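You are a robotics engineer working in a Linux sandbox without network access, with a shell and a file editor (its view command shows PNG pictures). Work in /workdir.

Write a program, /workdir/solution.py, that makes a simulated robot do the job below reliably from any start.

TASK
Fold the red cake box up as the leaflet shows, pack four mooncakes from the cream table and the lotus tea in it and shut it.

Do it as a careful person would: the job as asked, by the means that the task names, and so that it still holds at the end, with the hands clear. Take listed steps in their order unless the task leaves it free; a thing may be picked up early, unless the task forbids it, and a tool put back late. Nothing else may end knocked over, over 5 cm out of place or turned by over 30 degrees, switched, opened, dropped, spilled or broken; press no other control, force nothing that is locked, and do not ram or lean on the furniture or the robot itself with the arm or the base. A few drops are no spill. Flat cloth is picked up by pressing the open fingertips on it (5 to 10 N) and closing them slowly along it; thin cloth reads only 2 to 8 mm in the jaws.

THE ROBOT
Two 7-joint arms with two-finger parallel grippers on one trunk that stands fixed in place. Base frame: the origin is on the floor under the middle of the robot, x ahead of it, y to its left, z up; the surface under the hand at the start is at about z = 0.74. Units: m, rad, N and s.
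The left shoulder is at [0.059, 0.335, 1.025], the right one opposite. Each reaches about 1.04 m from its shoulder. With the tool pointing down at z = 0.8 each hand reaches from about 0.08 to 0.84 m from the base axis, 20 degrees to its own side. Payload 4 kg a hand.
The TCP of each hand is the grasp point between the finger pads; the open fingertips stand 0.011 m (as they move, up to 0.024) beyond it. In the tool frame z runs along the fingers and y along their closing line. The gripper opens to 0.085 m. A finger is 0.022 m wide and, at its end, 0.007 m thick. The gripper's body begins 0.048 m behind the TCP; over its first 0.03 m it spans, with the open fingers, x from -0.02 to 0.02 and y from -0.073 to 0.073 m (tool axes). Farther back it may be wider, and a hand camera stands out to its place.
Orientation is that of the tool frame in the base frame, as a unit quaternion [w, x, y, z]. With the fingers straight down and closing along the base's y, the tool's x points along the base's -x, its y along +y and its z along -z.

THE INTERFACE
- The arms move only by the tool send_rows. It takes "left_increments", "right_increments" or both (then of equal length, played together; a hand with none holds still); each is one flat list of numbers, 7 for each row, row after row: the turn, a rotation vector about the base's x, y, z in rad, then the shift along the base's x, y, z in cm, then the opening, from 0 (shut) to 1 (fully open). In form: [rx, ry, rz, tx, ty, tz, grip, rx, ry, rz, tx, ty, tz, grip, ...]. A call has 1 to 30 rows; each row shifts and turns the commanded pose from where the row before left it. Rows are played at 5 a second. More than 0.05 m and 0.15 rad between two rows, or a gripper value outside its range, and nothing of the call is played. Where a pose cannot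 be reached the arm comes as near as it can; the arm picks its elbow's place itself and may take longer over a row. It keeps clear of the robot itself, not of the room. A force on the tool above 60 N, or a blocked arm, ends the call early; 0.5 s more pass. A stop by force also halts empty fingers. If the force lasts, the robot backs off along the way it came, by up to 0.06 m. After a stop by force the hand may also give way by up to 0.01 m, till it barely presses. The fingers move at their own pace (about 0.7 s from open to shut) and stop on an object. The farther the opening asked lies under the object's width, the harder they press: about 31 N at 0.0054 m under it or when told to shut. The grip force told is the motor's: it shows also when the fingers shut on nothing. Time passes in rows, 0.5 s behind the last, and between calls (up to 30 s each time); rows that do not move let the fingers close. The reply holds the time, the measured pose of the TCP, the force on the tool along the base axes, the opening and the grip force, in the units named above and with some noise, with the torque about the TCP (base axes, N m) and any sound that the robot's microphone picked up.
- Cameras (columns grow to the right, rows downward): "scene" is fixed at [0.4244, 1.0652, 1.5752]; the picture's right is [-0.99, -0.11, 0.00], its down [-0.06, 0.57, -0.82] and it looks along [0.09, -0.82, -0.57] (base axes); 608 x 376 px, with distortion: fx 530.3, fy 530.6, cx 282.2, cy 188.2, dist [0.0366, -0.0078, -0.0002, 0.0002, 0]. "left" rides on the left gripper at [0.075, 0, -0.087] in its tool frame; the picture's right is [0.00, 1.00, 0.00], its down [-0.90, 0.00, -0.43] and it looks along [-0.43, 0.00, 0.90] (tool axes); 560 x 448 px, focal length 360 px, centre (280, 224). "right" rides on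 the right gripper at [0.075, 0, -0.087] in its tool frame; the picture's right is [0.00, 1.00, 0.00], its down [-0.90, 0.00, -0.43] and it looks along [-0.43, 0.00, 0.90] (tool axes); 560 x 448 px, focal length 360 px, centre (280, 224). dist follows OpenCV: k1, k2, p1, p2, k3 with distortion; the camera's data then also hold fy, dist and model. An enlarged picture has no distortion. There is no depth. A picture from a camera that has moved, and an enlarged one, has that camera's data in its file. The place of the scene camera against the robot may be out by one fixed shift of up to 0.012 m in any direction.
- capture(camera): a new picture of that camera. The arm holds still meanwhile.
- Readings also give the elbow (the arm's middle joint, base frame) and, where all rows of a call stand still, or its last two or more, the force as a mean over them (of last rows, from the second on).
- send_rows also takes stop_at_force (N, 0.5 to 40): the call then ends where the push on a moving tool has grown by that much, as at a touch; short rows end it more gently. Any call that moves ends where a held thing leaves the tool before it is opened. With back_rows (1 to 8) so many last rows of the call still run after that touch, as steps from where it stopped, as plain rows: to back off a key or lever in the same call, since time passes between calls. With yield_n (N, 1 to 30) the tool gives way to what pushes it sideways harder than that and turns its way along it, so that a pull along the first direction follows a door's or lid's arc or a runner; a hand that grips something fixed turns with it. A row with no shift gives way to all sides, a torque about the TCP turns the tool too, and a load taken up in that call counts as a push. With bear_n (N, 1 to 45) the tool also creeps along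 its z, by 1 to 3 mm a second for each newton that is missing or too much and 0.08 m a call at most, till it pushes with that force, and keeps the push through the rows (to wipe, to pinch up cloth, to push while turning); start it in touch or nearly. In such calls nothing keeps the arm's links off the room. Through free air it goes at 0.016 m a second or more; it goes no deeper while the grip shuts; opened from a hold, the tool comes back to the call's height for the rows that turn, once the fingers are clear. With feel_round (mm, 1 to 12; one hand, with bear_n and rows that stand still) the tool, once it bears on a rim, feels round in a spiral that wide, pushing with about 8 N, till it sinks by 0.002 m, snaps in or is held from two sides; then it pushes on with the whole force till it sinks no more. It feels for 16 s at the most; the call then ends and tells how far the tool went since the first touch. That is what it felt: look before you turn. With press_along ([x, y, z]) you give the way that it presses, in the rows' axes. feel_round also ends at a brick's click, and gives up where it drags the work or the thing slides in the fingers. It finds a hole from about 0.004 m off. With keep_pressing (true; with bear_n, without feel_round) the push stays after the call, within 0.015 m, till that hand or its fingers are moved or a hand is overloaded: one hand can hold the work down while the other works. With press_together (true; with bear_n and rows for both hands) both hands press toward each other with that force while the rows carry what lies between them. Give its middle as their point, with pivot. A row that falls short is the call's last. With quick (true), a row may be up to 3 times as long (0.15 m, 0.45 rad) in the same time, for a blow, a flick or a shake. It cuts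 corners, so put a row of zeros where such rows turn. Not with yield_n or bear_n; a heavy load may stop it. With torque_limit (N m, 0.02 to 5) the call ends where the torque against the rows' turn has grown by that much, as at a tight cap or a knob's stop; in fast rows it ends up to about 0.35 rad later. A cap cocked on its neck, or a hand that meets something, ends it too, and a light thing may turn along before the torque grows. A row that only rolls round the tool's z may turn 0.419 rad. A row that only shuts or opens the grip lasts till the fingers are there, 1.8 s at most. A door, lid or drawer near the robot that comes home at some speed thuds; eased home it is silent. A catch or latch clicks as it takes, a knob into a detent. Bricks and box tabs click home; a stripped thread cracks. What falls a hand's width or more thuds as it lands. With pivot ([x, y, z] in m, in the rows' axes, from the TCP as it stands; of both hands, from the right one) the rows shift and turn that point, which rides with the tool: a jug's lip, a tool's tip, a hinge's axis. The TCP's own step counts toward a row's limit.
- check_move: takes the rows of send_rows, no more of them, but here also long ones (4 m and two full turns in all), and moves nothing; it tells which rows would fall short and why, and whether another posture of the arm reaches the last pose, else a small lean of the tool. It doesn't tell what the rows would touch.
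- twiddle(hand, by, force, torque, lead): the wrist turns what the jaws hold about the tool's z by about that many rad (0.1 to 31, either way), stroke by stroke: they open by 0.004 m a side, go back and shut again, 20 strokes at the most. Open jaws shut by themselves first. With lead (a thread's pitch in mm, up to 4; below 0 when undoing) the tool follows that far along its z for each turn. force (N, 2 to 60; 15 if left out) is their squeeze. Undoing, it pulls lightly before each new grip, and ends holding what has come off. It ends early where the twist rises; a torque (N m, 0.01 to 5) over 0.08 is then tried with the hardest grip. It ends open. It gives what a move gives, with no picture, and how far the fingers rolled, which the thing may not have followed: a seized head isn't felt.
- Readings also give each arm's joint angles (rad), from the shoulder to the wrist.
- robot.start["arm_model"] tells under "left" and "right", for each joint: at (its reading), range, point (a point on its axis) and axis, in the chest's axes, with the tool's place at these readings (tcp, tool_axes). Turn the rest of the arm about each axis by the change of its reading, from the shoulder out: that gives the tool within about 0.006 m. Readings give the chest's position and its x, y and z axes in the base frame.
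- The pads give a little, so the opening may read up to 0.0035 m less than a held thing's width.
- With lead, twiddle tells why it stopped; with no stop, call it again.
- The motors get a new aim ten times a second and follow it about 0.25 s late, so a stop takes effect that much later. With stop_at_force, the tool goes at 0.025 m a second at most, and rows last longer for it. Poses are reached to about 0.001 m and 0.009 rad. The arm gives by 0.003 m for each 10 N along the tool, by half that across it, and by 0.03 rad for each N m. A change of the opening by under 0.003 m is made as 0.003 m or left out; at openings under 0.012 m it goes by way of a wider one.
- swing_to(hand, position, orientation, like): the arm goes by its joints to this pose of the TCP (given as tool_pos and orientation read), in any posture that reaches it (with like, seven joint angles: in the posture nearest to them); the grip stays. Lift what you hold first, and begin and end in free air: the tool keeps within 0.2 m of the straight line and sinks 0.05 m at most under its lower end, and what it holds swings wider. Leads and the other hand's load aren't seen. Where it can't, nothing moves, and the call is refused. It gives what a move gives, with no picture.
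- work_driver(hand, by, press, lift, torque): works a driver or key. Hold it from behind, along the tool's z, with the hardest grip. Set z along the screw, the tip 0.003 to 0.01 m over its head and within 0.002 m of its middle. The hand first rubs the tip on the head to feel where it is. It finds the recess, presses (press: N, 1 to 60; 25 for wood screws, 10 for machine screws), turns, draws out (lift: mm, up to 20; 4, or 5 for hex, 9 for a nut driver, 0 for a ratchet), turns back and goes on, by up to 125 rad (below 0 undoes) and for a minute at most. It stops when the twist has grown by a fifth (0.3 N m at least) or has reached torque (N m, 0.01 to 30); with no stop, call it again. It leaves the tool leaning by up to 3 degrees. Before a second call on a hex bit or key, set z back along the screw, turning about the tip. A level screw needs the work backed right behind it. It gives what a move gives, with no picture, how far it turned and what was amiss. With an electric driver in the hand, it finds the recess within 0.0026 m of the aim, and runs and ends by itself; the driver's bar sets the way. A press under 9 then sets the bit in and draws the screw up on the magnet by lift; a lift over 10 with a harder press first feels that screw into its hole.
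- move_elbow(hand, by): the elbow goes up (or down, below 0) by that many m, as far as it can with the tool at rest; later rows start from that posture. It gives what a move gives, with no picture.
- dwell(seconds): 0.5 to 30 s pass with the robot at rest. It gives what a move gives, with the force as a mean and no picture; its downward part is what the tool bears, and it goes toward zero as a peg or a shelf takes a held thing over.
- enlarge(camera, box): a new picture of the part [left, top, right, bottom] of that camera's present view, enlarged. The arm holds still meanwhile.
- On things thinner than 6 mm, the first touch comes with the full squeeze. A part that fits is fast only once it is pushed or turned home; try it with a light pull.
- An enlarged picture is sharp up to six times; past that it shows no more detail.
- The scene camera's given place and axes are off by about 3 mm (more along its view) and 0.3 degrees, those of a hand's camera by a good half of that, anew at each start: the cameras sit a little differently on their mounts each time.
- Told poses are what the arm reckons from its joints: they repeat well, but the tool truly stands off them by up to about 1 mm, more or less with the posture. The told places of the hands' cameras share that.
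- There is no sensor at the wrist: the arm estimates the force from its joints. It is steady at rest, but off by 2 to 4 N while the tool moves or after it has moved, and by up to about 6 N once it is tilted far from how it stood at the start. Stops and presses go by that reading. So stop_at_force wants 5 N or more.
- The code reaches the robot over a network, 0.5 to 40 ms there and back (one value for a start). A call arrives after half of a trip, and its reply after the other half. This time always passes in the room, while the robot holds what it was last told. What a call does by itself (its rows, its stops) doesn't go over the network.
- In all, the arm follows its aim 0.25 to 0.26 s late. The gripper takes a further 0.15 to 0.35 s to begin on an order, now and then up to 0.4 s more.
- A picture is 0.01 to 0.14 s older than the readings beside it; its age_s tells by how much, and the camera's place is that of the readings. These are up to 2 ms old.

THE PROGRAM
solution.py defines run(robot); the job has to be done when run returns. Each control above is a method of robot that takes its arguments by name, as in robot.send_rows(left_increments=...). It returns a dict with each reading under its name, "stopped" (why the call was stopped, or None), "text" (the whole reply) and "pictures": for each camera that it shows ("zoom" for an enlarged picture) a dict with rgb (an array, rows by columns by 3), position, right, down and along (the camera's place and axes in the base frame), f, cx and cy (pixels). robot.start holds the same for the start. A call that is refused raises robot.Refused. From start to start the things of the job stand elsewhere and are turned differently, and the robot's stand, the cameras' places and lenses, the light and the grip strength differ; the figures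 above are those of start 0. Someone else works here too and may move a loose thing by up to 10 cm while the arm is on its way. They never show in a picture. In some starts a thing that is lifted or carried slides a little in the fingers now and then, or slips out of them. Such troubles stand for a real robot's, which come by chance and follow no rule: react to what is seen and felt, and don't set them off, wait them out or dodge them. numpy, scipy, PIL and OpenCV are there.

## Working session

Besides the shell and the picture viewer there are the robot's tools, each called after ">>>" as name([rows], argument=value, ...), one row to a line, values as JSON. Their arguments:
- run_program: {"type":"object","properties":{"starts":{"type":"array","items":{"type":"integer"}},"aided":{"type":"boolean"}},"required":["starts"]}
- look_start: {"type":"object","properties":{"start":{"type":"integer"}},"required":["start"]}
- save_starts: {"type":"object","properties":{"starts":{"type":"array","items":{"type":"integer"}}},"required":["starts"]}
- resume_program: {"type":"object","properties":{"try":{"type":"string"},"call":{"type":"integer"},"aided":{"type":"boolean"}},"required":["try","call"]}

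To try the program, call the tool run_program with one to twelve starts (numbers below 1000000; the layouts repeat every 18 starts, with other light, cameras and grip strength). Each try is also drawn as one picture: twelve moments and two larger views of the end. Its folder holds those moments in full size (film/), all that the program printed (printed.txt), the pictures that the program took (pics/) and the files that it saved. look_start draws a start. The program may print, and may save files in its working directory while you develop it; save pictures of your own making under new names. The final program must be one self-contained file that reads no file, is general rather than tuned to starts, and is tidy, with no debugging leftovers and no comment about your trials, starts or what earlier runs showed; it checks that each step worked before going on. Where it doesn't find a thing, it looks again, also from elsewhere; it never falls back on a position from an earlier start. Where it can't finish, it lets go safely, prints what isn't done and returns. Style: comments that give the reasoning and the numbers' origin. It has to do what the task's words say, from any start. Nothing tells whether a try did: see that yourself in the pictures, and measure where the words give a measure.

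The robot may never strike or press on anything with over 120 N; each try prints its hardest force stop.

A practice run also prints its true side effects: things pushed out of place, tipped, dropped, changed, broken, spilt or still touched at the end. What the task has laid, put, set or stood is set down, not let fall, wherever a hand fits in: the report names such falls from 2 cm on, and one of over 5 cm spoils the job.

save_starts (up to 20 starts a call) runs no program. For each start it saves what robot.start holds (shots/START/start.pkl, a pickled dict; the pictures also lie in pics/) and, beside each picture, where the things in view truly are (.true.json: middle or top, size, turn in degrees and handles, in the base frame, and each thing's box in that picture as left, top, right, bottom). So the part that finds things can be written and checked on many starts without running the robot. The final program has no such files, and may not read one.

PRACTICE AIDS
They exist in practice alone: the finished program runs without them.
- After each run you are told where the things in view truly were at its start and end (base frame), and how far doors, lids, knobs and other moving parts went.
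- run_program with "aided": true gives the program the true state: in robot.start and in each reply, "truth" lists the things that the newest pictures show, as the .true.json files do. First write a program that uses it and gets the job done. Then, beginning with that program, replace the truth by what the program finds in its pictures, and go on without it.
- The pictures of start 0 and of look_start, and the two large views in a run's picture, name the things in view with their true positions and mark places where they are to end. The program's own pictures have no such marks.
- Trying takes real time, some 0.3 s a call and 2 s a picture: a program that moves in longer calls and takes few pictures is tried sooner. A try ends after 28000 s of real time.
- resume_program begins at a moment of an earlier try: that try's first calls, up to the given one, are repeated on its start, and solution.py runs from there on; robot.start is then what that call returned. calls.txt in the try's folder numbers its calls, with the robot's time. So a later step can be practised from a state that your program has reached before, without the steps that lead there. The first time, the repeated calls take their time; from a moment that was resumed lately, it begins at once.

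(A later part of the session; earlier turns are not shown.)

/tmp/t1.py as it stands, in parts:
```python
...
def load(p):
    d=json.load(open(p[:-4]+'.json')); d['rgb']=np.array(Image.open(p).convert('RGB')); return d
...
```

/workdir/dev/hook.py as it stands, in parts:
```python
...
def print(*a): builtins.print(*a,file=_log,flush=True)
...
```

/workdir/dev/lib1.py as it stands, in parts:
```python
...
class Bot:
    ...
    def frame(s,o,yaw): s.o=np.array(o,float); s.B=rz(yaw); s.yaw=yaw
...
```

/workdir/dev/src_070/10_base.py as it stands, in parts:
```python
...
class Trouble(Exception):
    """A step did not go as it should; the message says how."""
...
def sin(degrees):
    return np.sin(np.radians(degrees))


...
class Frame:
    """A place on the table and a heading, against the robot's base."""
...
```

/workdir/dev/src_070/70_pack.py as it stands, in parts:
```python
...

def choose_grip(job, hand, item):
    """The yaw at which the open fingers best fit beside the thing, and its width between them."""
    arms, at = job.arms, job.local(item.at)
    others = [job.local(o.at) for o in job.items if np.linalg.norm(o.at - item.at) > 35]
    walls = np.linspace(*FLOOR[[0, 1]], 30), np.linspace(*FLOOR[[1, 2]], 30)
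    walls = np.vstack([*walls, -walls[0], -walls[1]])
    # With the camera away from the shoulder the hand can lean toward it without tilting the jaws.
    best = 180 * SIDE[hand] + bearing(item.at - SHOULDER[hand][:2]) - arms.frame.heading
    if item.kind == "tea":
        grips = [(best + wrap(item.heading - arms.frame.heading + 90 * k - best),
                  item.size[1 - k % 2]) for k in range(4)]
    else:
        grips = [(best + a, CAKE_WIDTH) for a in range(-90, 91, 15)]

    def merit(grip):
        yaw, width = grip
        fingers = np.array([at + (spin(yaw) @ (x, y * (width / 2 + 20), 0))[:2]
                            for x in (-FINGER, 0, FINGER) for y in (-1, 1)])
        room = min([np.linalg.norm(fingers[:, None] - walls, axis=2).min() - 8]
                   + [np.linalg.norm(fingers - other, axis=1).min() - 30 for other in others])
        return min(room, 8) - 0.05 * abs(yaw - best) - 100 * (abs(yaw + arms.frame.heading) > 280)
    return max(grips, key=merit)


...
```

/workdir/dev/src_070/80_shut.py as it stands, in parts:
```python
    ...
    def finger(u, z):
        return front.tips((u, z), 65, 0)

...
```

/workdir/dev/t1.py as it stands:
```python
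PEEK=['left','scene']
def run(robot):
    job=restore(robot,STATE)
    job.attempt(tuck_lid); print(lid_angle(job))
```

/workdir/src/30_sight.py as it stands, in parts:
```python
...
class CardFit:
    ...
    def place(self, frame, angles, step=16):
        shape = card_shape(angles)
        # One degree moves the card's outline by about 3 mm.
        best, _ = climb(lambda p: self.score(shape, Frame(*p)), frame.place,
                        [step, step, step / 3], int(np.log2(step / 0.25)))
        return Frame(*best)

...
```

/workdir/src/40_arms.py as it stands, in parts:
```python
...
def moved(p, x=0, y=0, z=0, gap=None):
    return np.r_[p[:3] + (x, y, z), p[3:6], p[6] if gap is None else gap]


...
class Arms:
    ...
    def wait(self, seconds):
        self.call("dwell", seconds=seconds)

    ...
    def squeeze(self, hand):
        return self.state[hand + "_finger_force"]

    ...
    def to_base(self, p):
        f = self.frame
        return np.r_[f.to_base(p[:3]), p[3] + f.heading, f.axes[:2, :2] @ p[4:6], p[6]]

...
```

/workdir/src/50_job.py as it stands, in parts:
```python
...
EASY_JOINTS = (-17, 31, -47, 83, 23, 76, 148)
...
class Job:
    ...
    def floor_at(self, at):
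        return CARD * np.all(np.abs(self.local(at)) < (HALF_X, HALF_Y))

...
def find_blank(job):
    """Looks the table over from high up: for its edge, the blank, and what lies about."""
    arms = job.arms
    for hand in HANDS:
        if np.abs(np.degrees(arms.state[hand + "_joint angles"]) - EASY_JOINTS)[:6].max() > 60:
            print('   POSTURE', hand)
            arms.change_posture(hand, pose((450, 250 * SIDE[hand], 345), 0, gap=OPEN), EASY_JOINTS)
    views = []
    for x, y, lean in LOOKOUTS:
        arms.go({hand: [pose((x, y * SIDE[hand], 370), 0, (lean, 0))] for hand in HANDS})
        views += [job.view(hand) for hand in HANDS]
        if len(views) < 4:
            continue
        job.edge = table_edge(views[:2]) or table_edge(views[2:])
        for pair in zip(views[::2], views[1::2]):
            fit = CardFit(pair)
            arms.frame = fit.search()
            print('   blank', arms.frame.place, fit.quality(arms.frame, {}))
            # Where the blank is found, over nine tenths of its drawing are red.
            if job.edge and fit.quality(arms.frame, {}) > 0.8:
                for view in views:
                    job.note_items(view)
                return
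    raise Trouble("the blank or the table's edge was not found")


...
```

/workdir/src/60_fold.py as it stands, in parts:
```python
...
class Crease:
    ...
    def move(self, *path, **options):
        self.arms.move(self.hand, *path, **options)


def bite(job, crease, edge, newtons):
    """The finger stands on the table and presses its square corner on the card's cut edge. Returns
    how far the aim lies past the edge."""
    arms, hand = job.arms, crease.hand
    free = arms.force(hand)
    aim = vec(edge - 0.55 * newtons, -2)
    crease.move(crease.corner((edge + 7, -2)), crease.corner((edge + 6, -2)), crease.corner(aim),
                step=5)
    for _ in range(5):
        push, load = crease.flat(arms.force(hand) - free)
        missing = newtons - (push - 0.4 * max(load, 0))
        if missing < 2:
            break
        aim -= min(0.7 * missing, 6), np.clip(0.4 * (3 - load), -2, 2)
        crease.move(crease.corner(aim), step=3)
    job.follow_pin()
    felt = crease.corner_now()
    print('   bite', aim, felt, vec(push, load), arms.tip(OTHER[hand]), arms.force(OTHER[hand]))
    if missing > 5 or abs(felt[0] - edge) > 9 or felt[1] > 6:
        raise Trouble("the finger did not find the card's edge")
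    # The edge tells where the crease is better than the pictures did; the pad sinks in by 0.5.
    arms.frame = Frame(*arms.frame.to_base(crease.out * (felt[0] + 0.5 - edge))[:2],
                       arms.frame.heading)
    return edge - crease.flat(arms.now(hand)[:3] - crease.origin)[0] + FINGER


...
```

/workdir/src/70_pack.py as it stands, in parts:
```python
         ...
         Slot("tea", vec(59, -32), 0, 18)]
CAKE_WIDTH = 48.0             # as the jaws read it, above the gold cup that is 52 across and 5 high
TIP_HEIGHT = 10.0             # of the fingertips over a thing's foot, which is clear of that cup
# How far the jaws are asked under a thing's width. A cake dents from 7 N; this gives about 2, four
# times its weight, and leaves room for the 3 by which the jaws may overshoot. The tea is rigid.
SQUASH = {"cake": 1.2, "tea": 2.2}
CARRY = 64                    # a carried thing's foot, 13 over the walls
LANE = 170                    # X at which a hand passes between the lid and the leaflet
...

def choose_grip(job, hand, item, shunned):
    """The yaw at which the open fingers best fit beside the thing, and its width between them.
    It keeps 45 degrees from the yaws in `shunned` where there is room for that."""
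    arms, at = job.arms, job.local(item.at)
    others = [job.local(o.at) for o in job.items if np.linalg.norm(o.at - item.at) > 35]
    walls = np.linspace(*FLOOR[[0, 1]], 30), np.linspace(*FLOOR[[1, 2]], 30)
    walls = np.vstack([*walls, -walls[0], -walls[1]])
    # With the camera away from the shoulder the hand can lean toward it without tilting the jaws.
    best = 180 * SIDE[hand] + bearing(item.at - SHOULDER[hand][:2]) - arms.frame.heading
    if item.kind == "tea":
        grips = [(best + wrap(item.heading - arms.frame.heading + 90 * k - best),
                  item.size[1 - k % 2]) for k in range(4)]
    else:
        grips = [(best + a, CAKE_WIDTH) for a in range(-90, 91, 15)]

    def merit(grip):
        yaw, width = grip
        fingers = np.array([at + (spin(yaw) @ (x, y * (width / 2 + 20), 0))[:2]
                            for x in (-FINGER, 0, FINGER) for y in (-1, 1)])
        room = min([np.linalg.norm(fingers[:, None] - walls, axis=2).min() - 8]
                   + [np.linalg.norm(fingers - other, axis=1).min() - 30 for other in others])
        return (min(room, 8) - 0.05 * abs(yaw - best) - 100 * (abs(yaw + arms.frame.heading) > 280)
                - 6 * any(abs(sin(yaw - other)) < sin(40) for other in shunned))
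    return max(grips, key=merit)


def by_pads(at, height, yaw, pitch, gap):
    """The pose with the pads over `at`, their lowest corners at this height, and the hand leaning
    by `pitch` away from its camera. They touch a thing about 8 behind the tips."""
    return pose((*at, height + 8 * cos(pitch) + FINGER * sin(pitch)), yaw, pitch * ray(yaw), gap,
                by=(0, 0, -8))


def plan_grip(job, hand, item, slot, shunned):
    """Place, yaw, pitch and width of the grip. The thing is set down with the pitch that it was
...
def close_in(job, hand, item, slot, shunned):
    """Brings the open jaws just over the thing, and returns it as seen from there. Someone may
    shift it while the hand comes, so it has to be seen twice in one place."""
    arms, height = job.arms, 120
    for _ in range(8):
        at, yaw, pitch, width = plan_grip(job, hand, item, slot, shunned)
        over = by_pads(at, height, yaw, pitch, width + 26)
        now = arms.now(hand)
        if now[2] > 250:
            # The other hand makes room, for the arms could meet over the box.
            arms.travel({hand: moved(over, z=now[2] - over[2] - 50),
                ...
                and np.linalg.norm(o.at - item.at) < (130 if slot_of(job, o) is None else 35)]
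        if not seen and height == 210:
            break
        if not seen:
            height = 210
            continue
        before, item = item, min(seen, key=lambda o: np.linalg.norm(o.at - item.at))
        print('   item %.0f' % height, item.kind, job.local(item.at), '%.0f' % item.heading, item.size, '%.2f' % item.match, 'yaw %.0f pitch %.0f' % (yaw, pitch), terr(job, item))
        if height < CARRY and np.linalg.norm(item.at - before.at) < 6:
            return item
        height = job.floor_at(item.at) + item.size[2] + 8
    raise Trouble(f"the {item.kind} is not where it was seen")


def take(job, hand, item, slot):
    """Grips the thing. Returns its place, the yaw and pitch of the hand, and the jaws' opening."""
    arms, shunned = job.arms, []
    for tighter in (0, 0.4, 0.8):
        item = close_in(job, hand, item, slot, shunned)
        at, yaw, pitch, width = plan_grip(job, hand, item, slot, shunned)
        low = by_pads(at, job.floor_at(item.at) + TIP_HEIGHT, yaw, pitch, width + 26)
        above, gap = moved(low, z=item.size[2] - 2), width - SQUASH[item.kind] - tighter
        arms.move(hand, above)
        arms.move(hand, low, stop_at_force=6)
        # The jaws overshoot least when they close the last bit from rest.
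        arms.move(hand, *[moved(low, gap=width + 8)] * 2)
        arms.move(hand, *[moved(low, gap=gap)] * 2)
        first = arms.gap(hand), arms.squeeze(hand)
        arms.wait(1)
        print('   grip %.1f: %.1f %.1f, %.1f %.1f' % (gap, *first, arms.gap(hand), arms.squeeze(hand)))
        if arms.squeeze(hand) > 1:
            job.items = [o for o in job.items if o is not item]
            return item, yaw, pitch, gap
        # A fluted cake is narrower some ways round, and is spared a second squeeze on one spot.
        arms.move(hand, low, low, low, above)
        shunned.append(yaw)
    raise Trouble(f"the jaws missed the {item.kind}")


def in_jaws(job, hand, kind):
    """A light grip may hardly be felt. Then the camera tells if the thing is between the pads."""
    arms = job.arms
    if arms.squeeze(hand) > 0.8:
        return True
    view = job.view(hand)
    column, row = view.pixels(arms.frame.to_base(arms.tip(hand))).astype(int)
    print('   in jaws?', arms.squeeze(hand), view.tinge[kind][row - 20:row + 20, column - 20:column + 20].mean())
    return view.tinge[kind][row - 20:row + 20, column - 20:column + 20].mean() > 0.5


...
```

```bash
cd /workdir && cat dev/hook.py dev/full.py tools/build.py tools/log.sh; cat /tmp/t1.py; ls; ls -d runs/* 2>/dev/null | tail -5
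```

```text
import builtins, time
_log=open('log.txt','w'); _jl=open('joints.txt','w')
def print(*a): builtins.print(*a,file=_log,flush=True)
np.set_printoptions(precision=1,suppress=True,linewidth=200)
class Proxy:
    def __init__(s,robot,n=0): s._r=robot; s.n=n; s.T={}; s.start=robot.start; s.Refused=robot.Refused; s.pics=0; s.clock=0; s.things=[]; s.tclock=-1
    def __getattr__(s,name):
        f=getattr(s._r,name)
        def g(**k):
            r=f(**k); s.n+=1; s.clock=r.get('clock',s.clock)
            if name=='capture':
                s.pics+=1; builtins.print(repr((s.pics,k['camera'],[t for t in r.get('truth',[]) if t['name'] in('mooncake','lotus tea','red cake box')])),file=open('truth.txt','a'))
                for t in r.get('truth',[]):
                    if t['name'].startswith('red cake box'): s.T[t['name'].replace('red cake box ','').replace('left','far').replace('right','near').replace('lid wing','wing').replace('lid flap','flap')]=t
                new=[t for t in r.get('truth',[]) if t['name'] in('mooncake','lotus tea')]
                s.things=new+[t for t in s.things if s.clock-s.tclock<1 and all(np.linalg.norm(np.subtract(t['centre'],u['centre']))>.01 for u in new)]; s.tclock=s.clock
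            if 'left_joint angles' in r: builtins.print(s.n,name[:4],*[np.round(np.degrees(r[h+'_joint angles'])).astype(int) for h in HANDS],file=_jl,flush=True)
            x=[l for l in r['text'].split('\n') if l.strip() and not l.startswith(('left_','right_','chest','clock')) and 'joints allow' not in l and 'stops so far' not in l]
            if name!='capture' and (x or r['stopped']): print('   !! #%d t=%.1f'%(s.n,s.clock),str(x or r['stopped'])[:230])
            return r
        return g
def short(n): return ''.join(w[0] for w in n.split())
def report(job,names=(),tag='look'):
    R=job.robot; b=R.T.get('red cake box'); s='%s #%d t=%.0f p%d %s'%(tag,R.n,R.clock,R.pics,job.arms.frame.place)
    if b: s+=' err%s'%(job.arms.frame.place-vec(b['centre'][0]*1000,b['centre'][1]*1000,wrap(b['yaw']-180)))
    for n in PANELS:
        t=R.T.get(n,{}).get('now')
        if n in names: s+=' %s=%.0f/%s'%(short(n),job.angles[n],'%.0f'%t if t is not None else '?')
        elif t is not None and abs(t-job.angles[n])>4: s+=' (%s %.0f)'%(short(n),t)
    print(s)
    if b: builtins.print(repr(dict(n=R.n,pics=R.pics,place=job.arms.frame.place.tolist(),angles=dict(job.angles),box=[b['centre'],b['yaw']],true={n:t.get('now') for n,t in R.T.items()},names=list(names),white={h:np.array(job.white[h]).tolist() for h in HANDS})),file=open('looks.txt','a'))
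_look=Job.look
def look(job,unknown,*a,**k):
    job.robot.T={}; r=_look(job,unknown,*a,**k); report(job,unknown); return r
Job.look=look
def say(job,t='',hs=HANDS):
    a=job.arms
    print('  %-7s #%d'%(t,job.robot.n),*['%s %s F%s g%.1f/%.0f'%(h[0],a.tip(h),a.force(h),a.gap(h),a.squeeze(h)) for h in ([hs] if isinstance(hs,str) else hs)])
def peek(job,t=''):
    R=job.robot; R.T={}
    for c in PEEK: R.capture(camera=c)
    b=R.T.get('red cake box'); print('   peek #%d'%R.n,b and job.arms.frame.from_base(np.array(b['centre'])*1000)[:2],b and (round(wrap(b['yaw']-180-job.arms.frame.heading)),b['tilt']),*['%s=%.0f'%(short(n),R.T[n]['now']) for n in PANELS if 'now' in R.T.get(n,{})])
PEEK=['scene']
def dump(job,name):
    st=dict(n=job.robot.n,place=job.arms.frame.place.tolist(),aim={h:job.arms.aim[h].tolist() for h in HANDS},white={h:np.array(job.white[h]).tolist() for h in HANDS},angles={k:float(v) for k,v in job.angles.items()},edge=float(job.edge),cam=job.camera_error.tolist(),items=[(i.kind,i.at.tolist(),float(i.heading),i.size,float(i.match),bool(i.whole)) for i in job.items])
    builtins.print(name,repr(st),file=open('states.txt','a')); print('== %s #%d t=%.0f real %.0f'%(name,job.robot.n,job.robot.clock,time.time()-T0))
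def restore(robot,st):
    job=Job(Proxy(robot,st['n'])); job.arms.frame=Frame(*st['place']); job.arms.aim={h:np.array(v) for h,v in st['aim'].items()}
    job.white={h:np.array(v) for h,v in st['white'].items()}; job.angles=st['angles']; job.edge=st['edge']; job.camera_error=np.array(st.get('cam',np.zeros((2,2))))
    job.items=[Item(k,np.array(a),h,s,m,True) for k,a,h,s,m,*_ in st['items']]; return job
T0=time.time()
def terr(job,item):
    T=[t for t in job.robot.things if (t['name']=='mooncake')==(item.kind=='cake')]
    if not T: return ''
    t=min(T,key=lambda t:np.linalg.norm(np.array(t['centre'][:2])*1000-item.at))
    return 'err%s'%(item.at-np.array(t['centre'][:2])*1000)+(' %.0f'%((item.heading-t['yaw']+90)%180-90) if item.kind=='tea' else '')+(' tilt%d'%t['tilt'] if t['tilt'] else '')
def el(job):
    s=job.arms.state; print(*['%s elbow %s q %s'%(h,np.array(s[h+'_elbow'])*1000,np.round(np.array(s[h+'_joint angles'])*57.3)) for h in HANDS])
_in_jaws=in_jaws
def in_jaws(job,hand,kind):
    arms=job.arms; view=job.view(hand); column,row=view.pixels(arms.frame.to_base(arms.tip(hand))).astype(int)
    print('   jawcam',kind,column,row,'%.2f'%view.tinge[kind][row-20:row+20,column-20:column+20].mean())
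    return _in_jaws(job,hand,kind)
NAMES='laid sides ears front bears flaps back packed shut'.split()
def run(robot):
    job=restore(robot,STATE) if STATE else Job(Proxy(robot))
    first=NAMES.index(FROM)+1 if STATE else 0
    for name,(what,step) in list(zip(NAMES,STEPS))[first:]:
        try: step(job); dump(job,name)
        except Trouble as e:
            print('GIVE UP',what,e); builtins.print('GIVE UP',what,e); say(job); peek(job); el(job); break
        if name==STOP: break
    else: builtins.print('DONE')
    job.attempt(Job.stand_back)
"""build.py main.py [run state] -> solution.py with dev hook"""
import sys,glob,os
s=''.join(open(f).read() for f in sorted(glob.glob('/workdir/src/*.py')))
if len(sys.argv)>1:
    s+=open('/workdir/dev/hook.py').read(); st=None
    if len(sys.argv)>2:
        st=[l.split(' ',1)[1] for l in open(f'/workdir/runs/{sys.argv[2]}/states.txt') if l.split()[0]==sys.argv[3]][-1]
        print('resume at call',eval(st)['n'])
    s+=f'STATE={st}\nFROM={(sys.argv[3] if st else None)!r}\nSTOP={os.environ.get("STOP")!r}\n'+open(sys.argv[1]).read()
open('/workdir/solution.py','w').write(s); compile(s,'s','exec')
#!/bin/bash
# usage: log.sh [width] [grep -v pattern] [grep pattern]   (all starts of the newest try)
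n=$(ls /workdir/runs | tail -1 | cut -d_ -f1); date +%T
for d in /workdir/runs/${n}_*; do echo "#### $(basename $d)"; grep -Ev "${2:-zzzz}" $d/log.txt | grep -E "${3:-.}" | cut -c1-${1:-170}; tail -3 $d/printed.txt 2>/dev/null | cut -c1-250; done
import sys,json,glob
import numpy as np, cv2
from PIL import Image
exec(''.join(open(f).read() for f in sorted(glob.glob('/workdir/src/*.py'))))
def load(p):
    d=json.load(open(p[:-4]+'.json')); d['rgb']=np.array(Image.open(p).convert('RGB')); return d
st=[eval(l.split(' ',1)[1]) for l in open('/workdir/runs/076_start8/states.txt')][-1]
v=View(load('/workdir/runs/076_start8/pics/399_right.png'),np.array(st['white']['right']),False)
print(find_items(v))
cv2.imwrite('/workdir/view/m.png',np.uint8(np.hstack([v.colour['tea'][150:350,180:400]*255,v.tinge['tea'][150:350,180:400]*255])))
dev
pics
runs
shots
solution.py
src
start0
tools
view
runs/076_start9
runs/077_start15
runs/078_start15
runs/078_start16
runs/078_start8
```

```bash
cd /workdir && ls tools dev && cp -r src dev/src_076 && python3 - <<'E'
import re
def sub(f,a,b):
    s=open(f).read(); assert s.count(a)==1,(f,a,s.count(a)); open(f,'w').write(s.replace(a,b))
P='src/70_pack.py'
sub(P,'''CAKE_WIDTH = 48.0             # as the jaws read it, above the gold cup that is 52 across and 5 high
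''','''CAKE_WIDTH = 48.5             # as the jaws read it, above the gold cup that is 52 across and 5 high
''')
sub(P,'''# How far the jaws are asked under a thing's width. A cake dents from 7 N; this gives about 2, four
# times its weight, and leaves room for the 3 by which the jaws may overshoot. The tea is rigid.
SQUASH = {"cake": 1.2, "tea": 2.2}
''','''# How far the jaws are asked under a thing's width. A cake dents from 7 N. This gives 1 to 2, which
# is enough for its weight; asked for more, the jaws may overshoot. The tea is rigid.
SQUASH = {"cake": 0.9, "tea": 2.2}
''')
sub(P,'''def choose_grip(job, hand, item, shunned):
    """The yaw at which the open fingers best fit beside the thing, and its width between them.
    It keeps 45 degrees from the yaws in `shunned` where there is room for that."""
''','''def choose_grip(job, hand, item):
    """The yaw at which the open fingers best fit beside the thing, and its width between them."""
''')
sub(P,'''        return (min(room, 8) - 0.05 * abs(yaw - best) - 100 * (abs(yaw + arms.frame.heading) > 280)
                - 6 * any(abs(sin(yaw - other)) < sin(40) for other in shunned))
''','''        return min(room, 8) - 0.05 * abs(yaw - best) - 100 * (abs(yaw + arms.frame.heading) > 280)
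''')
s=open(P).read().replace(', shunned)',')'); open(P,'w').write(s)
sub(P,'''    shift it while the hand comes, so it has to be seen twice in one place."""''',
'''    shift it while the hand comes, so it has to be seen twice in one place. What has been shifted
    out of view, or is lost in glare, is looked for from higher up."""''')
sub(P,"if height < CARRY and np.linalg.norm(item.at - before.at) < 6:","if height != 120 and np.linalg.norm(item.at - before.at) < 6:")
s=open(P).read()
a=s.index('def take('); b=s.index('def in_jaws(')
s=s[:a]+'''def take(job, hand, item, slot):
    """Grips the thing. Returns its place, the yaw and pitch of the hand, and the jaws' opening."""
    arms = job.arms
    item = close_in(job, hand, item, slot)
    at, yaw, pitch, width = plan_grip(job, hand, item, slot)
    low = by_pads(at, job.floor_at(item.at) + TIP_HEIGHT, yaw, pitch, width + 26)
    above = moved(low, z=item.size[2] - 2)
    arms.move(hand, above)
    arms.move(hand, low, stop_at_force=6)
    # A fluted cake is narrower some ways round, so the jaws feel their way to it. They make no
    # steps under 3, so each closing starts from wider.
    for gap in width - SQUASH[item.kind] - 0.4 * np.arange(6):
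        arms.move(hand, *[moved(low, gap=width + 8)] * 2)
        arms.move(hand, *[moved(low, gap=gap)] * 2)
        first = arms.gap(hand), arms.squeeze(hand)
        arms.wait(0.5)
        squeezes = []
        for _ in range(2):
            arms.wait(0.5)
            squeezes.append(arms.squeeze(hand))
        print('   grip %.1f: %.1f %.1f, %.1f' % (gap, *first, arms.gap(hand)), squeezes)
        if np.mean(squeezes) > 0.6:
            job.items = [o for o in job.items if o is not item]
            return item, yaw, pitch, gap
    arms.move(hand, low, low, low, above)
    raise Trouble(f"the jaws missed the {item.kind}")


'''+s[b:]
s=s.replace("column - 20:column + 20].mean() > 0.5","column - 20:column + 20].mean() > 0.3")
open(P,'w').write(s)

J='src/50_job.py'
sub(J,'''        if np.abs(np.degrees(arms.state[hand + "_joint angles"]) - EASY_JOINTS)[:6].max() > 60:''',
'''        if np.abs(np.degrees(arms.state[hand + "_joint angles"]) - EASY_JOINTS).max() > 50:''')
F='src/60_fold.py'
sub(F,'''    if missing > 5 or abs(felt[0] - edge) > 9 or felt[1] > 6:
        raise Trouble("the finger did not find the card's edge")
    # The edge tells where the crease is better than the pictures did; the pad sinks in by 0.5.
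    arms.frame = Frame(*arms.frame.to_base(crease.out * (felt[0] + 0.5 - edge))[:2],
                       arms.frame.heading)
''','''    if missing > 5 or abs(felt[0] - edge) > 9:
        raise Trouble("the finger did not find the card's edge")
    # An edge that lies flat tells where the crease is better than the pictures did; the pad sinks
    # in by 0.5. A raised one lifts the finger.
    if felt[1] < 3:
        arms.frame = Frame(*arms.frame.to_base(crease.out * (felt[0] + 0.5 - edge))[:2],
                           arms.frame.heading)
''')
E
grep -h "#" /dev/null; head -3 runs/076_start*/joints.txt | grep -v '^$' | awk 'NR%4==1||NR%4==2' | cut -c1-120; python3 - <<'E'
import pickle,glob,numpy as np
for f in sorted(glob.glob('/workdir/shots/*/start.pkl'),key=lambda f:int(f.split('/')[-2])):
    d=pickle.load(open(f,'rb')); print(f.split('/')[-2],*[np.round(np.degrees(d[h+'_joint angles'])-np.array((-17, 31, -47, 83, 23, 76, 148))).astype(int) for h in('left','right')], np.round(d['left_orientation'],2), np.round(d['right_orientation'],2))
E
```

```text
dev:
crease.py
e1.py
e2.py
e3.py
e4.py
full.py
g1.py
g2.py
g3.py
g4.py
g5.py
g6.py
g7.py
hook.py
kin.py
lib0.py
lib1.py
m1.py
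m2.py
m3.py
p1.py
p2.py
p3.py
s1.py
s2.py
s3.py
s4.py
s5.py
s6.py
s7.py
s8.py
s9.py
src_070
survey.py
t1.py

tools:
ana.py
build.py
log.sh
montage.py
tops.py
util.py
wrist.py
==> runs/076_start0/joints.txt <==
1 send [-21  11 -43  81   8  90 158] [-33  16 -63  81  14  92 151]
==> runs/076_start10/joints.txt <==
1 send [-16  10 -37  81   6  90 160] [-26  13 -51  81  10  91 156]
==> runs/076_start12/joints.txt <==
1 send [-19  11 -41  81   7  91 159] [-30  14 -57  81  12  91 154]
==> runs/076_start13/joints.txt <==
1 send [-40  27 -86  81  27  97 137] [-21  11 -43  81   8  91 158]
==> runs/076_start14/joints.txt <==
1 swin [-25  18 -50  83  14  86 155] [ -6  34 -43  83  24  73 140]
==> runs/076_start15/joints.txt <==
1 send [ -8   9 -27  81   4  91 162] [-39  23 -80  80  23  95 142]
==> runs/076_start16/joints.txt <==
1 send [-17  11 -39  81   7  91 159] [-36  19 -72  80  18  93 147]
==> runs/076_start4/joints.txt <==
1 send [-18  11 -39  81   7  91 159] [  72   15   78   84  -15   93 -176]
==> runs/076_start5/joints.txt <==
1 send [-23  12 -46  81   8  91 158] [-34  17 -66  81  15  92 150]
==> runs/076_start7/joints.txt <==
1 send [-20  11 -42  81   8  91 158] [-31  15 -60  81  13  92 153]
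==> runs/076_start8/joints.txt <==
1 send [-22  12 -46  81   9  91 157] [-28  14 -54  81  11  92 155]
==> runs/076_start9/joints.txt <==
1 send [-40  26 -85  81  26  96 138] [-30  14 -58  81  12  92 153]
0 [ 7 -4  7  0 -5  0  1] [-8  3 -7  1  5  0  0] [0. 0. 1. 0.] [0. 0. 1. 0.]
1 [ 7 -2  2 -4 -2  5 -3] [ -8   1 -14   3   5   3  -6] [ 0.  0.  1. -0.] [0. 0. 1. 0.]
2 [ 15  -8   3   1  -7   4 -11] [-10   0 -18   1   5   7  -6] [0. 0. 1. 0.] [ 0.  0.  1. -0.]
3 [ 10  -7  14   0 -10   0   6] [ -6   2 -14   2   6   3  -8] [0. 0. 1. 0.] [0. 0. 1. 0.]
4 [ 7 -5 11  5 -7 -4  4] [ -18   -6   58    3  -28   -7 -282] [0. 0. 1. 0.] [0. 0. 1. 0.]
5 [10  1  6  2 -2 -5 -5] [ -9   3 -10   4   6  -1  -1] [0. 0. 1. 0.] [ 0.  0.  1. -0.]
6 [ 0 -2 11  2 -5 -4 10] [-10   5 -10   2   7   0  -1] [0. 0. 1. 0.] [0. 0. 1. 0.]
7 [ 0 -8  8  5 -8 -1  8] [ 0 -2 -7 -5  1  9 -4] [0. 0. 1. 0.] [0. 0. 1. 0.]
8 [-2 -7  5  9 -6 -6  5] [ 7  2 -1  0  2 -1 -7] [0. 0. 1. 0.] [0. 0. 1. 0.]
9 [ -9  10 -25   6  17   4 -17] [ 2  1 -4  2  2 -1 -6] [0. 0. 1. 0.] [0. 0. 1. 0.]
10 [11 -6 11 -6 -8  6  3] [ -2 -16  -4   6 -11   5  -1] [-0.  0.  1.  0.] [0. 0. 1. 0.]
11 [24  4 16 -9 -5 -1 -6] [-24   1 -33   1   8  13  -6] [0. 0. 1. 0.] [0. 0. 1. 0.]
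12 [ 4 -6  9  7 -7 -6  5] [-1 -3 -6 -5 -1  8 -2] [ 0.  0.  1. -0.] [0. 0. 1. 0.]
13 [-16  16 -26  -2  22   7  -7] [ 10 -12   3   3 -10   5  -5] [ 0. -0.  1.  0.] [0. 0. 1. 0.]
14 [  45   -4  100   -3  -44    7 -304] [11  3  4  0  1 -3 -8] [0. 0. 1. 0.] [0. 0. 1. 0.]
15 [ 22 -12  17   2 -14   3  -4] [-15   2 -26  -1   8  12  -8] [ 0.  0.  1. -0.] [0. 0. 1. 0.]
16 [19  3 12 -4 -4 -3 -6] [-13   9 -14  -3  11   4   1] [ 0.  0.  1. -0.] [0. 0. 1. 0.]
17 [ 9 -6 12 -2 -9  3  4] [ 0 -3 -4 -3 -2  6 -1] [0. 0. 1. 0.] [0. 0. 1. 0.]
```

```bash
cd /workdir && grep -A22 "== bears" runs/076_start5/log.txt | cut -c1-200; sed -n '/== bears/,$p' runs/076_start5/log.txt | sed -n '23,80p' | cut -c1-200
```

```text
== bears #206 t=395 real 918
   bite [28.5 -0.8] [38.8 -0.8] [15.3  5. ] [  30.8 -225.9    7.1] [ 2.9 -0.6 26.2]
  first   #217 r [-148.9 -242.8   15.2] F[-14.4  -2.8   0.4] g0.0/26
   bite [30.  -0.9] [39.5 -0.5] [16.3  4.7] [  29.6 -225.9    7.2] [ 4.6 -0.5 25. ]
   over 160 aim 164 is 160.4 [-27.   11.2] [-2.1  0.1  5.9] [604.9  62.3   1.8]
look #228 t=438 p30 [602.6  61.3   2. ] err[0.6 0.3 0. ] nw=92/93
   bite [32.2 -2. ] [39.9  1.1] [15.7 -0.7] [ -28.4 -226.     6.9] [-2.3 -0.6 29.9]
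  first   #237 r [ 142.5 -241.4   18.4] F[ 0.7 -0.1  1.4] g0.0/29
   bite [32.2 -2. ] [39.8  2.1] [15.3 -0.8] [ -28.3 -226.     6.8] [-3.6 -0.2 30.5]
   over 160 aim 164 is 163.0 [-27.6  10. ] [0.7 1.1 1.3] [599.9  60.7   2. ]
look #247 t=480 p32 [603.1  60.7   1.3] err[ 0.1 -0.3  0.3] fw=-2/0
   bite [31.1 -2. ] [40.   1.8] [16.7 -0.8] [ -29.  -225.4    6.9] [-2.9 -0.6 31.2]
  first   #257 r [ 142.  -241.1   18.6] F[1.1 0.2 0.4] g0.0/29
   bite [29.6 -3.1] [39.4  1.5] [17.6  0.8] [ -29.  -225.4    6.9] [-5.2 -0.6 32.6]
   over 160 aim 164 is 163.6 [-27.7   9.7] [ 0.1 -0.2  0.7] [598.1  59.2   1.3]
look #268 t=524 p34 [604.4  58.2  -0.2] err[ 1.4 -0.8 -0.2] fw=4/5
   bite [26.2 -4.4] [39.5  0.6] [18.4  0.3] [ -29.5 -225.6    6.7] [-6.3  1.2 30.7]
  first   #280 r [ 145.6 -245.8   21.2] F[11.9 -0.4  1.6] g0.0/26
   bite [28.2 -2.1] [37.   6.3] [20.1  3.6] [ -29.  -225.6    7.1] [-6.9  1.2 31.1]
Trouble in fold_panel: the finger did not find the card's edge
look #287 t=553 p36 [602.   57.1  -2.3] err[0.  0.1 0.7] fw=8/14
   bite [18.8  0.6] [33.7 12. ] [21.9  7. ] [ -29.3 -225.2    6.7] [-6.2  1.9 32.4]
Trouble in fold_panel: the finger did not find the card's edge
Trouble in fold_panel: the finger did not find the card's edge
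look #303 t=577 p38 [599.1  56.4  -4.7] err[0.1 0.4 0.3] fw=11/14
   bite [22.9 -2.5] [36.3  7.8] [20.9  3.4] [ -28.8 -224.9    6.7] [-5.   1.4 33.6]
Trouble in fold_panel: the finger did not find the card's edge
look #317 t=600 p40 [597.2  55.9  -6.3] err[ 0.2 -0.1  0.7] fw=24/14
   goal [598.5  60.    0. ]
  slid    #328 l [ 0.5 28.7  4. ] F[ 4.6 -4.3 11. ] g0.0/26 r [   2.2 -302.6    4.4] F[-5.8  0.5 17. ] g0.0/25
look #332 t=617 p42 [600.5  61.8  -1.7] err[ 0.5 -0.2  0.3] (fw 14)
   over 160 aim 164 is 160.3 [-26.7  11.1] [0.1 0.5 0.4] [600.5  61.8  -1.7]
   off [('left', array([-0.1,  1.6,  2. ]))]
look #349 t=654 p44 [600.3  62.   -1.7] err[0.3 0.  0.3] fw=10/14
GIVE UP wings and flap the far wing does not stay up
          #349 l [  0.   94.7 294.8] F[-0.6 -0.2 -1.4] g0.0/29 r [  -0.6 -253.4  295.8] F[ 2.1 -0.2  0.5] g0.0/29
   peek #350 [-0.3 -0. ] (0, 0) fw=89 wt=91 bw=-0 l=0 f=0 fs=89 fw=14 ns=89 nw=92
left elbow [ 292.1  191.1 1347. ] q [ 32.  39.  35.  52. -21.  94. -94.] right elbow [ 279.7 -166.8 1344.2] q [ 38.  40.  54.  58. -31.  95. -86.]
```

```bash
cd /workdir && cat > /tmp/b.py <<'E'
import glob,re,numpy as np
rows=[]
for d in sorted(glob.glob('runs/07[0-6]_*')):
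    try: L=open(d+'/log.txt').read().split('\n')
    except: continue
    stage='laid'
    for i,l in enumerate(L):
        if l.startswith('== '): stage=l.split()[1]
        if l.startswith('   bite') and i+1<len(L):
            j=i+1
            while L[j].startswith('   !!'): j+=1
            if not L[j].startswith('  first'): continue
            n=[float(x) for x in re.findall(r'-?\d+\.?\d*',l)]
            m=[float(x) for x in re.findall(r'-?\d+\.?\d*',L[j].split('#')[1])]
            k=j+1
            while k<len(L) and not L[k].startswith('look'): k+=1
            n2=[float(x) for x in re.findall(r'-?\d+\.?\d*',L[j+1])] if L[j+1].startswith('   bite') else [np.nan]*6
            r=re.findall(r'(\w+)=(-?\d+)/(-?\d+)',L[k]) if k<len(L) else []
            if r: rows.append((r[0][0],d[5:],n[3],n[4],n[5],np.hypot(m[4],m[5]),n2[3],n2[4],n2[5],int(r[0][2])))
for name in sorted({r[0] for r in rows}):
    R=[r for r in rows if r[0]==name]; A=np.array([r[2:] for r in R]); ok=A[:,-1]>35
    print(name,len(R),'ok',ok.sum(),'mean ok',np.nanmean(A[ok],0).round(1),'z range',A[ok,0].min(),A[ok,0].max())
    for r in R:
        if r[-1]<=35: print('     ',r[1],np.round(r[2:],1))
    if name in('fw','f','nw','fs'):
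        print('   ok:',sorted([(r[2],r[3],round(r[5])) for r in R if r[-1]>35])[::-1][:10])
E
python3 /tmp/b.py
```

```text
f 28 ok 21 mean ok [-0.4 16.7  3.1 11.1 -0.4 16.6  3.4 67. ] z range -1.1 0.7
      070_start10 [-1.  14.6  2.7  0.4 -1.  15.7  3.6  0. ]
      070_start10 [-1.  14.4  2.1  1.3 -1.2 14.7  2.7  0. ]
      070_start2 [-0.1 14.3  0.2  0.9  0.1 15.3  3.7  1. ]
      070_start5 [ 0.4 14.6  2.5  1.3  0.6 15.3  3.9  0. ]
      070_start5 [ 0.5 14.6  3.6  1.6  0.5 16.   3.8  0. ]
      070_start5 [ 0.7 14.7  3.8  0.4  0.7 15.1  3.7  0. ]
      076_start16 [-0.1 16.7  1.7  3.1 -0.2 16.3  1.6  0. ]
   ok: [(0.7, 15.6, 14), (0.2, 17.0, 16), (0.1, 16.2, 1), (-0.0, 17.6, 16), (-0.1, 16.0, 15), (-0.2, 17.4, 16), (-0.3, 17.5, 4), (-0.3, 17.5, 3), (-0.3, 17.0, 16), (-0.3, 15.9, 16)]/tmp/b.py:22: RuntimeWarning: Mean of empty slice
  print(name,len(R),'ok',ok.sum(),'mean ok',np.nanmean(A[ok],0).round(1),'z range',A[ok,0].min(),A[ok,0].max())
Traceback (most recent call last):
  File "/tmp/b.py", line 22, in <module>
    print(name,len(R),'ok',ok.sum(),'mean ok',np.nanmean(A[ok],0).round(1),'z range',A[ok,0].min(),A[ok,0].max())
                                                                                     ~~~~~~~~~~~^^
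ValueError: zero-size array to reduction operation minimum which has no identity
```

```bash
cd /workdir && sed -i "s/'z range',A\[ok,0\].min(),A\[ok,0\].max())/'')/" /tmp/b.py && python3 /tmp/b.py 2>/dev/null | cut -c1-260
```

```text
f 28 ok 21 mean ok [-0.4 16.7  3.1 11.1 -0.4 16.6  3.4 67. ] 
      070_start10 [-1.  14.6  2.7  0.4 -1.  15.7  3.6  0. ]
      070_start10 [-1.  14.4  2.1  1.3 -1.2 14.7  2.7  0. ]
      070_start2 [-0.1 14.3  0.2  0.9  0.1 15.3  3.7  1. ]
      070_start5 [ 0.4 14.6  2.5  1.3  0.6 15.3  3.9  0. ]
      070_start5 [ 0.5 14.6  3.6  1.6  0.5 16.   3.8  0. ]
      070_start5 [ 0.7 14.7  3.8  0.4  0.7 15.1  3.7  0. ]
      076_start16 [-0.1 16.7  1.7  3.1 -0.2 16.3  1.6  0. ]
   ok: [(0.7, 15.6, 14), (0.2, 17.0, 16), (0.1, 16.2, 1), (-0.0, 17.6, 16), (-0.1, 16.0, 15), (-0.2, 17.4, 16), (-0.3, 17.5, 4), (-0.3, 17.5, 3), (-0.3, 17.0, 16), (-0.3, 15.9, 16)]
ffe 5 ok 0 mean ok [nan nan nan nan nan nan nan nan] 
      070_start10 [ 1.6 14.2 -1.5  1.5 -0.2 16.  -0.1  0. ]
      075_start8 [-0.3 14.2  1.2  2.3  0.2 15.8 -0.9  0. ]
      076_start12 [ 1.1 13.3  0.1  0.8  0.1 14.7 -0.1  0. ]
      076_start5 [-0.4 16.3  2.1  1.1 -0.5 14.9 -1.3  0. ]
      076_start8 [ 0.5 14.   0.1  1.3  0.2 14.5 -0.1  0. ]
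fs 26 ok 26 mean ok [ 0.2 14.6 -0.2  3.   0.4 14.9  0.7 83.3] 
   ok: [(1.4, 16.1, 1), (1.3, 16.6, 10), (0.6, 15.9, 11), (0.6, 13.7, 1), (0.5, 14.7, 1), (0.5, 13.7, 1), (0.5, 13.4, 2), (0.4, 15.6, 12), (0.4, 15.1, 1), (0.3, 16.2, 1)]
fw 54 ok 47 mean ok [ 0.  14.   2.   6.7  0.1 14.   2.3 70.9] 
      076_start10 [ 1.2 14.2 -0.5  0.5  1.7 13.2 -0.3  4. ]
      076_start16 [ 3.  14.   0.2  1.5  2.6 13.3 -2.6  4. ]
      076_start5 [-0.3 12.6  3.5  0.7 -0.4 12.   2.8  9. ]
      076_start5 [ 1.1 15.7 -0.7  0.7  2.1 15.3 -0.8  0. ]
      076_start5 [ 1.8 16.7 -0.8  1.1  1.5 17.6  0.8  5. ]
      076_start5 [ 0.6 18.4  0.3 11.9  6.3 20.1  3.6 14. ]
      076_start7 [ 1.6 14.9 -0.7  1.2  1.5 14.6 -1.3  0. ]
   ok: [(2.6, 15.8, 1), (2.1, 16.0, 1), (2.0, 15.6, 11), (1.8, 17.5, 1), (1.2, 17.1, 0), (0.9, 16.1, 13), (0.8, 18.8, 1), (0.5, 16.4, 2), (0.5, 15.7, 3), (0.4, 12.8, 11)]
nfe 2 ok 0 mean ok [nan nan nan nan nan nan nan nan] 
      070_start3 [ 0.2 15.6  5.   0.5  0.2 17.   7.5  0. ]
      076_start10 [-0.5 15.9  4.5  1.7 -0.8 17.7  6.3  0. ]
ns 26 ok 26 mean ok [-0.5 15.9  4.4  9.9 -0.4 17.   5.5 82.9] 
nw 25 ok 23 mean ok [-0.6 16.1  5.2 12.  -0.5 17.1  5.4 93.1] 
      070_start16 [-0.6 15.9  6.6  1.9 -0.5 15.1  4.9  5. ]
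      076_start15 [-0.6 16.6  3.4  1.  -0.9 17.2  8.2  4. ]
   ok: [(-0.2, 17.7, 15), (-0.2, 16.5, 16), (-0.3, 18.2, 18), (-0.4, 15.9, 17), (-0.4, 15.6, 15), (-0.5, 16.8, 2), (-0.5, 16.8, 1), (-0.5, 15.6, 18), (-0.5, 15.6, 13), (-0.5, 15.2, 12)]
```

```bash
cd /workdir && cut -c1-220 runs/076_start4/log.txt | head -30; head -20 runs/076_start4/joints.txt; cat > /tmp/j.py <<'E'
import glob,re,numpy as np
A=[]
for d in sorted(glob.glob('runs/07[0-6]_*')):
    try: L=open(d+'/log.txt').read().split('\n'); J={int(l.split()[0]):[int(x) for x in re.findall(r'-?\d+',l.split(' ',2)[2])] for l in open(d+'/joints.txt')}
    except: continue
    for l in L:
        m=re.match(r'look #(\d+)',l)
        if m:
            n=max([k for k in J if k<=int(m[1])],default=None)
            if n: A.append(J[n])
A=np.array(A); print(len(A)); print(np.percentile(A,[0,1,10,50,90,99,100],axis=0).astype(int))
E
python3 /tmp/j.py; grep -l FLIPPED runs/07[0-6]*/log.txt
```

```text
   blank [594.1  81.1 -32.7] 0.9809215832256757
   !! #7 t=8.6 ['right hand out of reach, approached as far as the arm can: row 2 (row 2: joint 6, 7 at its end (1 is at the shoulder); short by 0.003 m and 0.07 rad)']
GIVE UP laying the blank out a pose was out of reach
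          #7 l [-57.4 141.3 360.9] F[-0.2  1.4  0.9] g0.0/27 r [ 173.1 -255.5  361.7] F[-0.3  1.5  0.6] g0.0/26
   peek #8 [ 0.5 -1. ] (1, 0) fw=-0 wt=-0 iw=-0 l=0 f=0 fw=0 ffe=-0 fbe=0 ns=0 nfe=-0
left elbow [ 222.9  327.  1412.9] q [  3.  23. -15.  67.  11.  74. 133.] right elbow [ 325.1  -64.  1215.9] q [  48.   62.  128.   73.  -82.  118. -175.]
   !! #9 t=9.4 ['right hand out of reach, approached as far as the arm can: row 1 (row 1: joint 6, 7 at its end (1 is at the shoulder); short by 0.012 m and 0.314 rad)']
Trouble in stand_back: a pose was out of reach
1 send [-18  11 -39  81   7  91 159] [  72   15   78   84  -15   93 -176]
4 send [-11  23 -36  69  21  74 156] [  52   31   75   71  -36   80 -164]
7 send [  3  23 -15  67  11  74 133] [  47   62  128   73  -82  118 -175]
9 send [  6  24 -10  65   8  75 119] [  47   62  128   73  -81  118 -176]
514
[[  -7   20  -79   36  -39   80 -148  -30   20  -84   29  -63   81 -145]
 [  -5   21  -36   50  -36   81 -130  -24   21  -74   42  -56   81 -135]
 [  17   25   -4   54  -32   83 -112  -12   26  -52   55  -46   83 -125]
 [  42   33   44   71  -22   89  -95   43   36   58   74  -29   92  -85]
 [  57   40   63   76    2   95  -82   61   46   92   80   24  102  -68]
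 [  63   42   75   81   19   97  -65   82   53  103   96   41  109  -58]
 [  73   47   80   81   46  100  -47  101   56  110   99   45  112  -54]]
```

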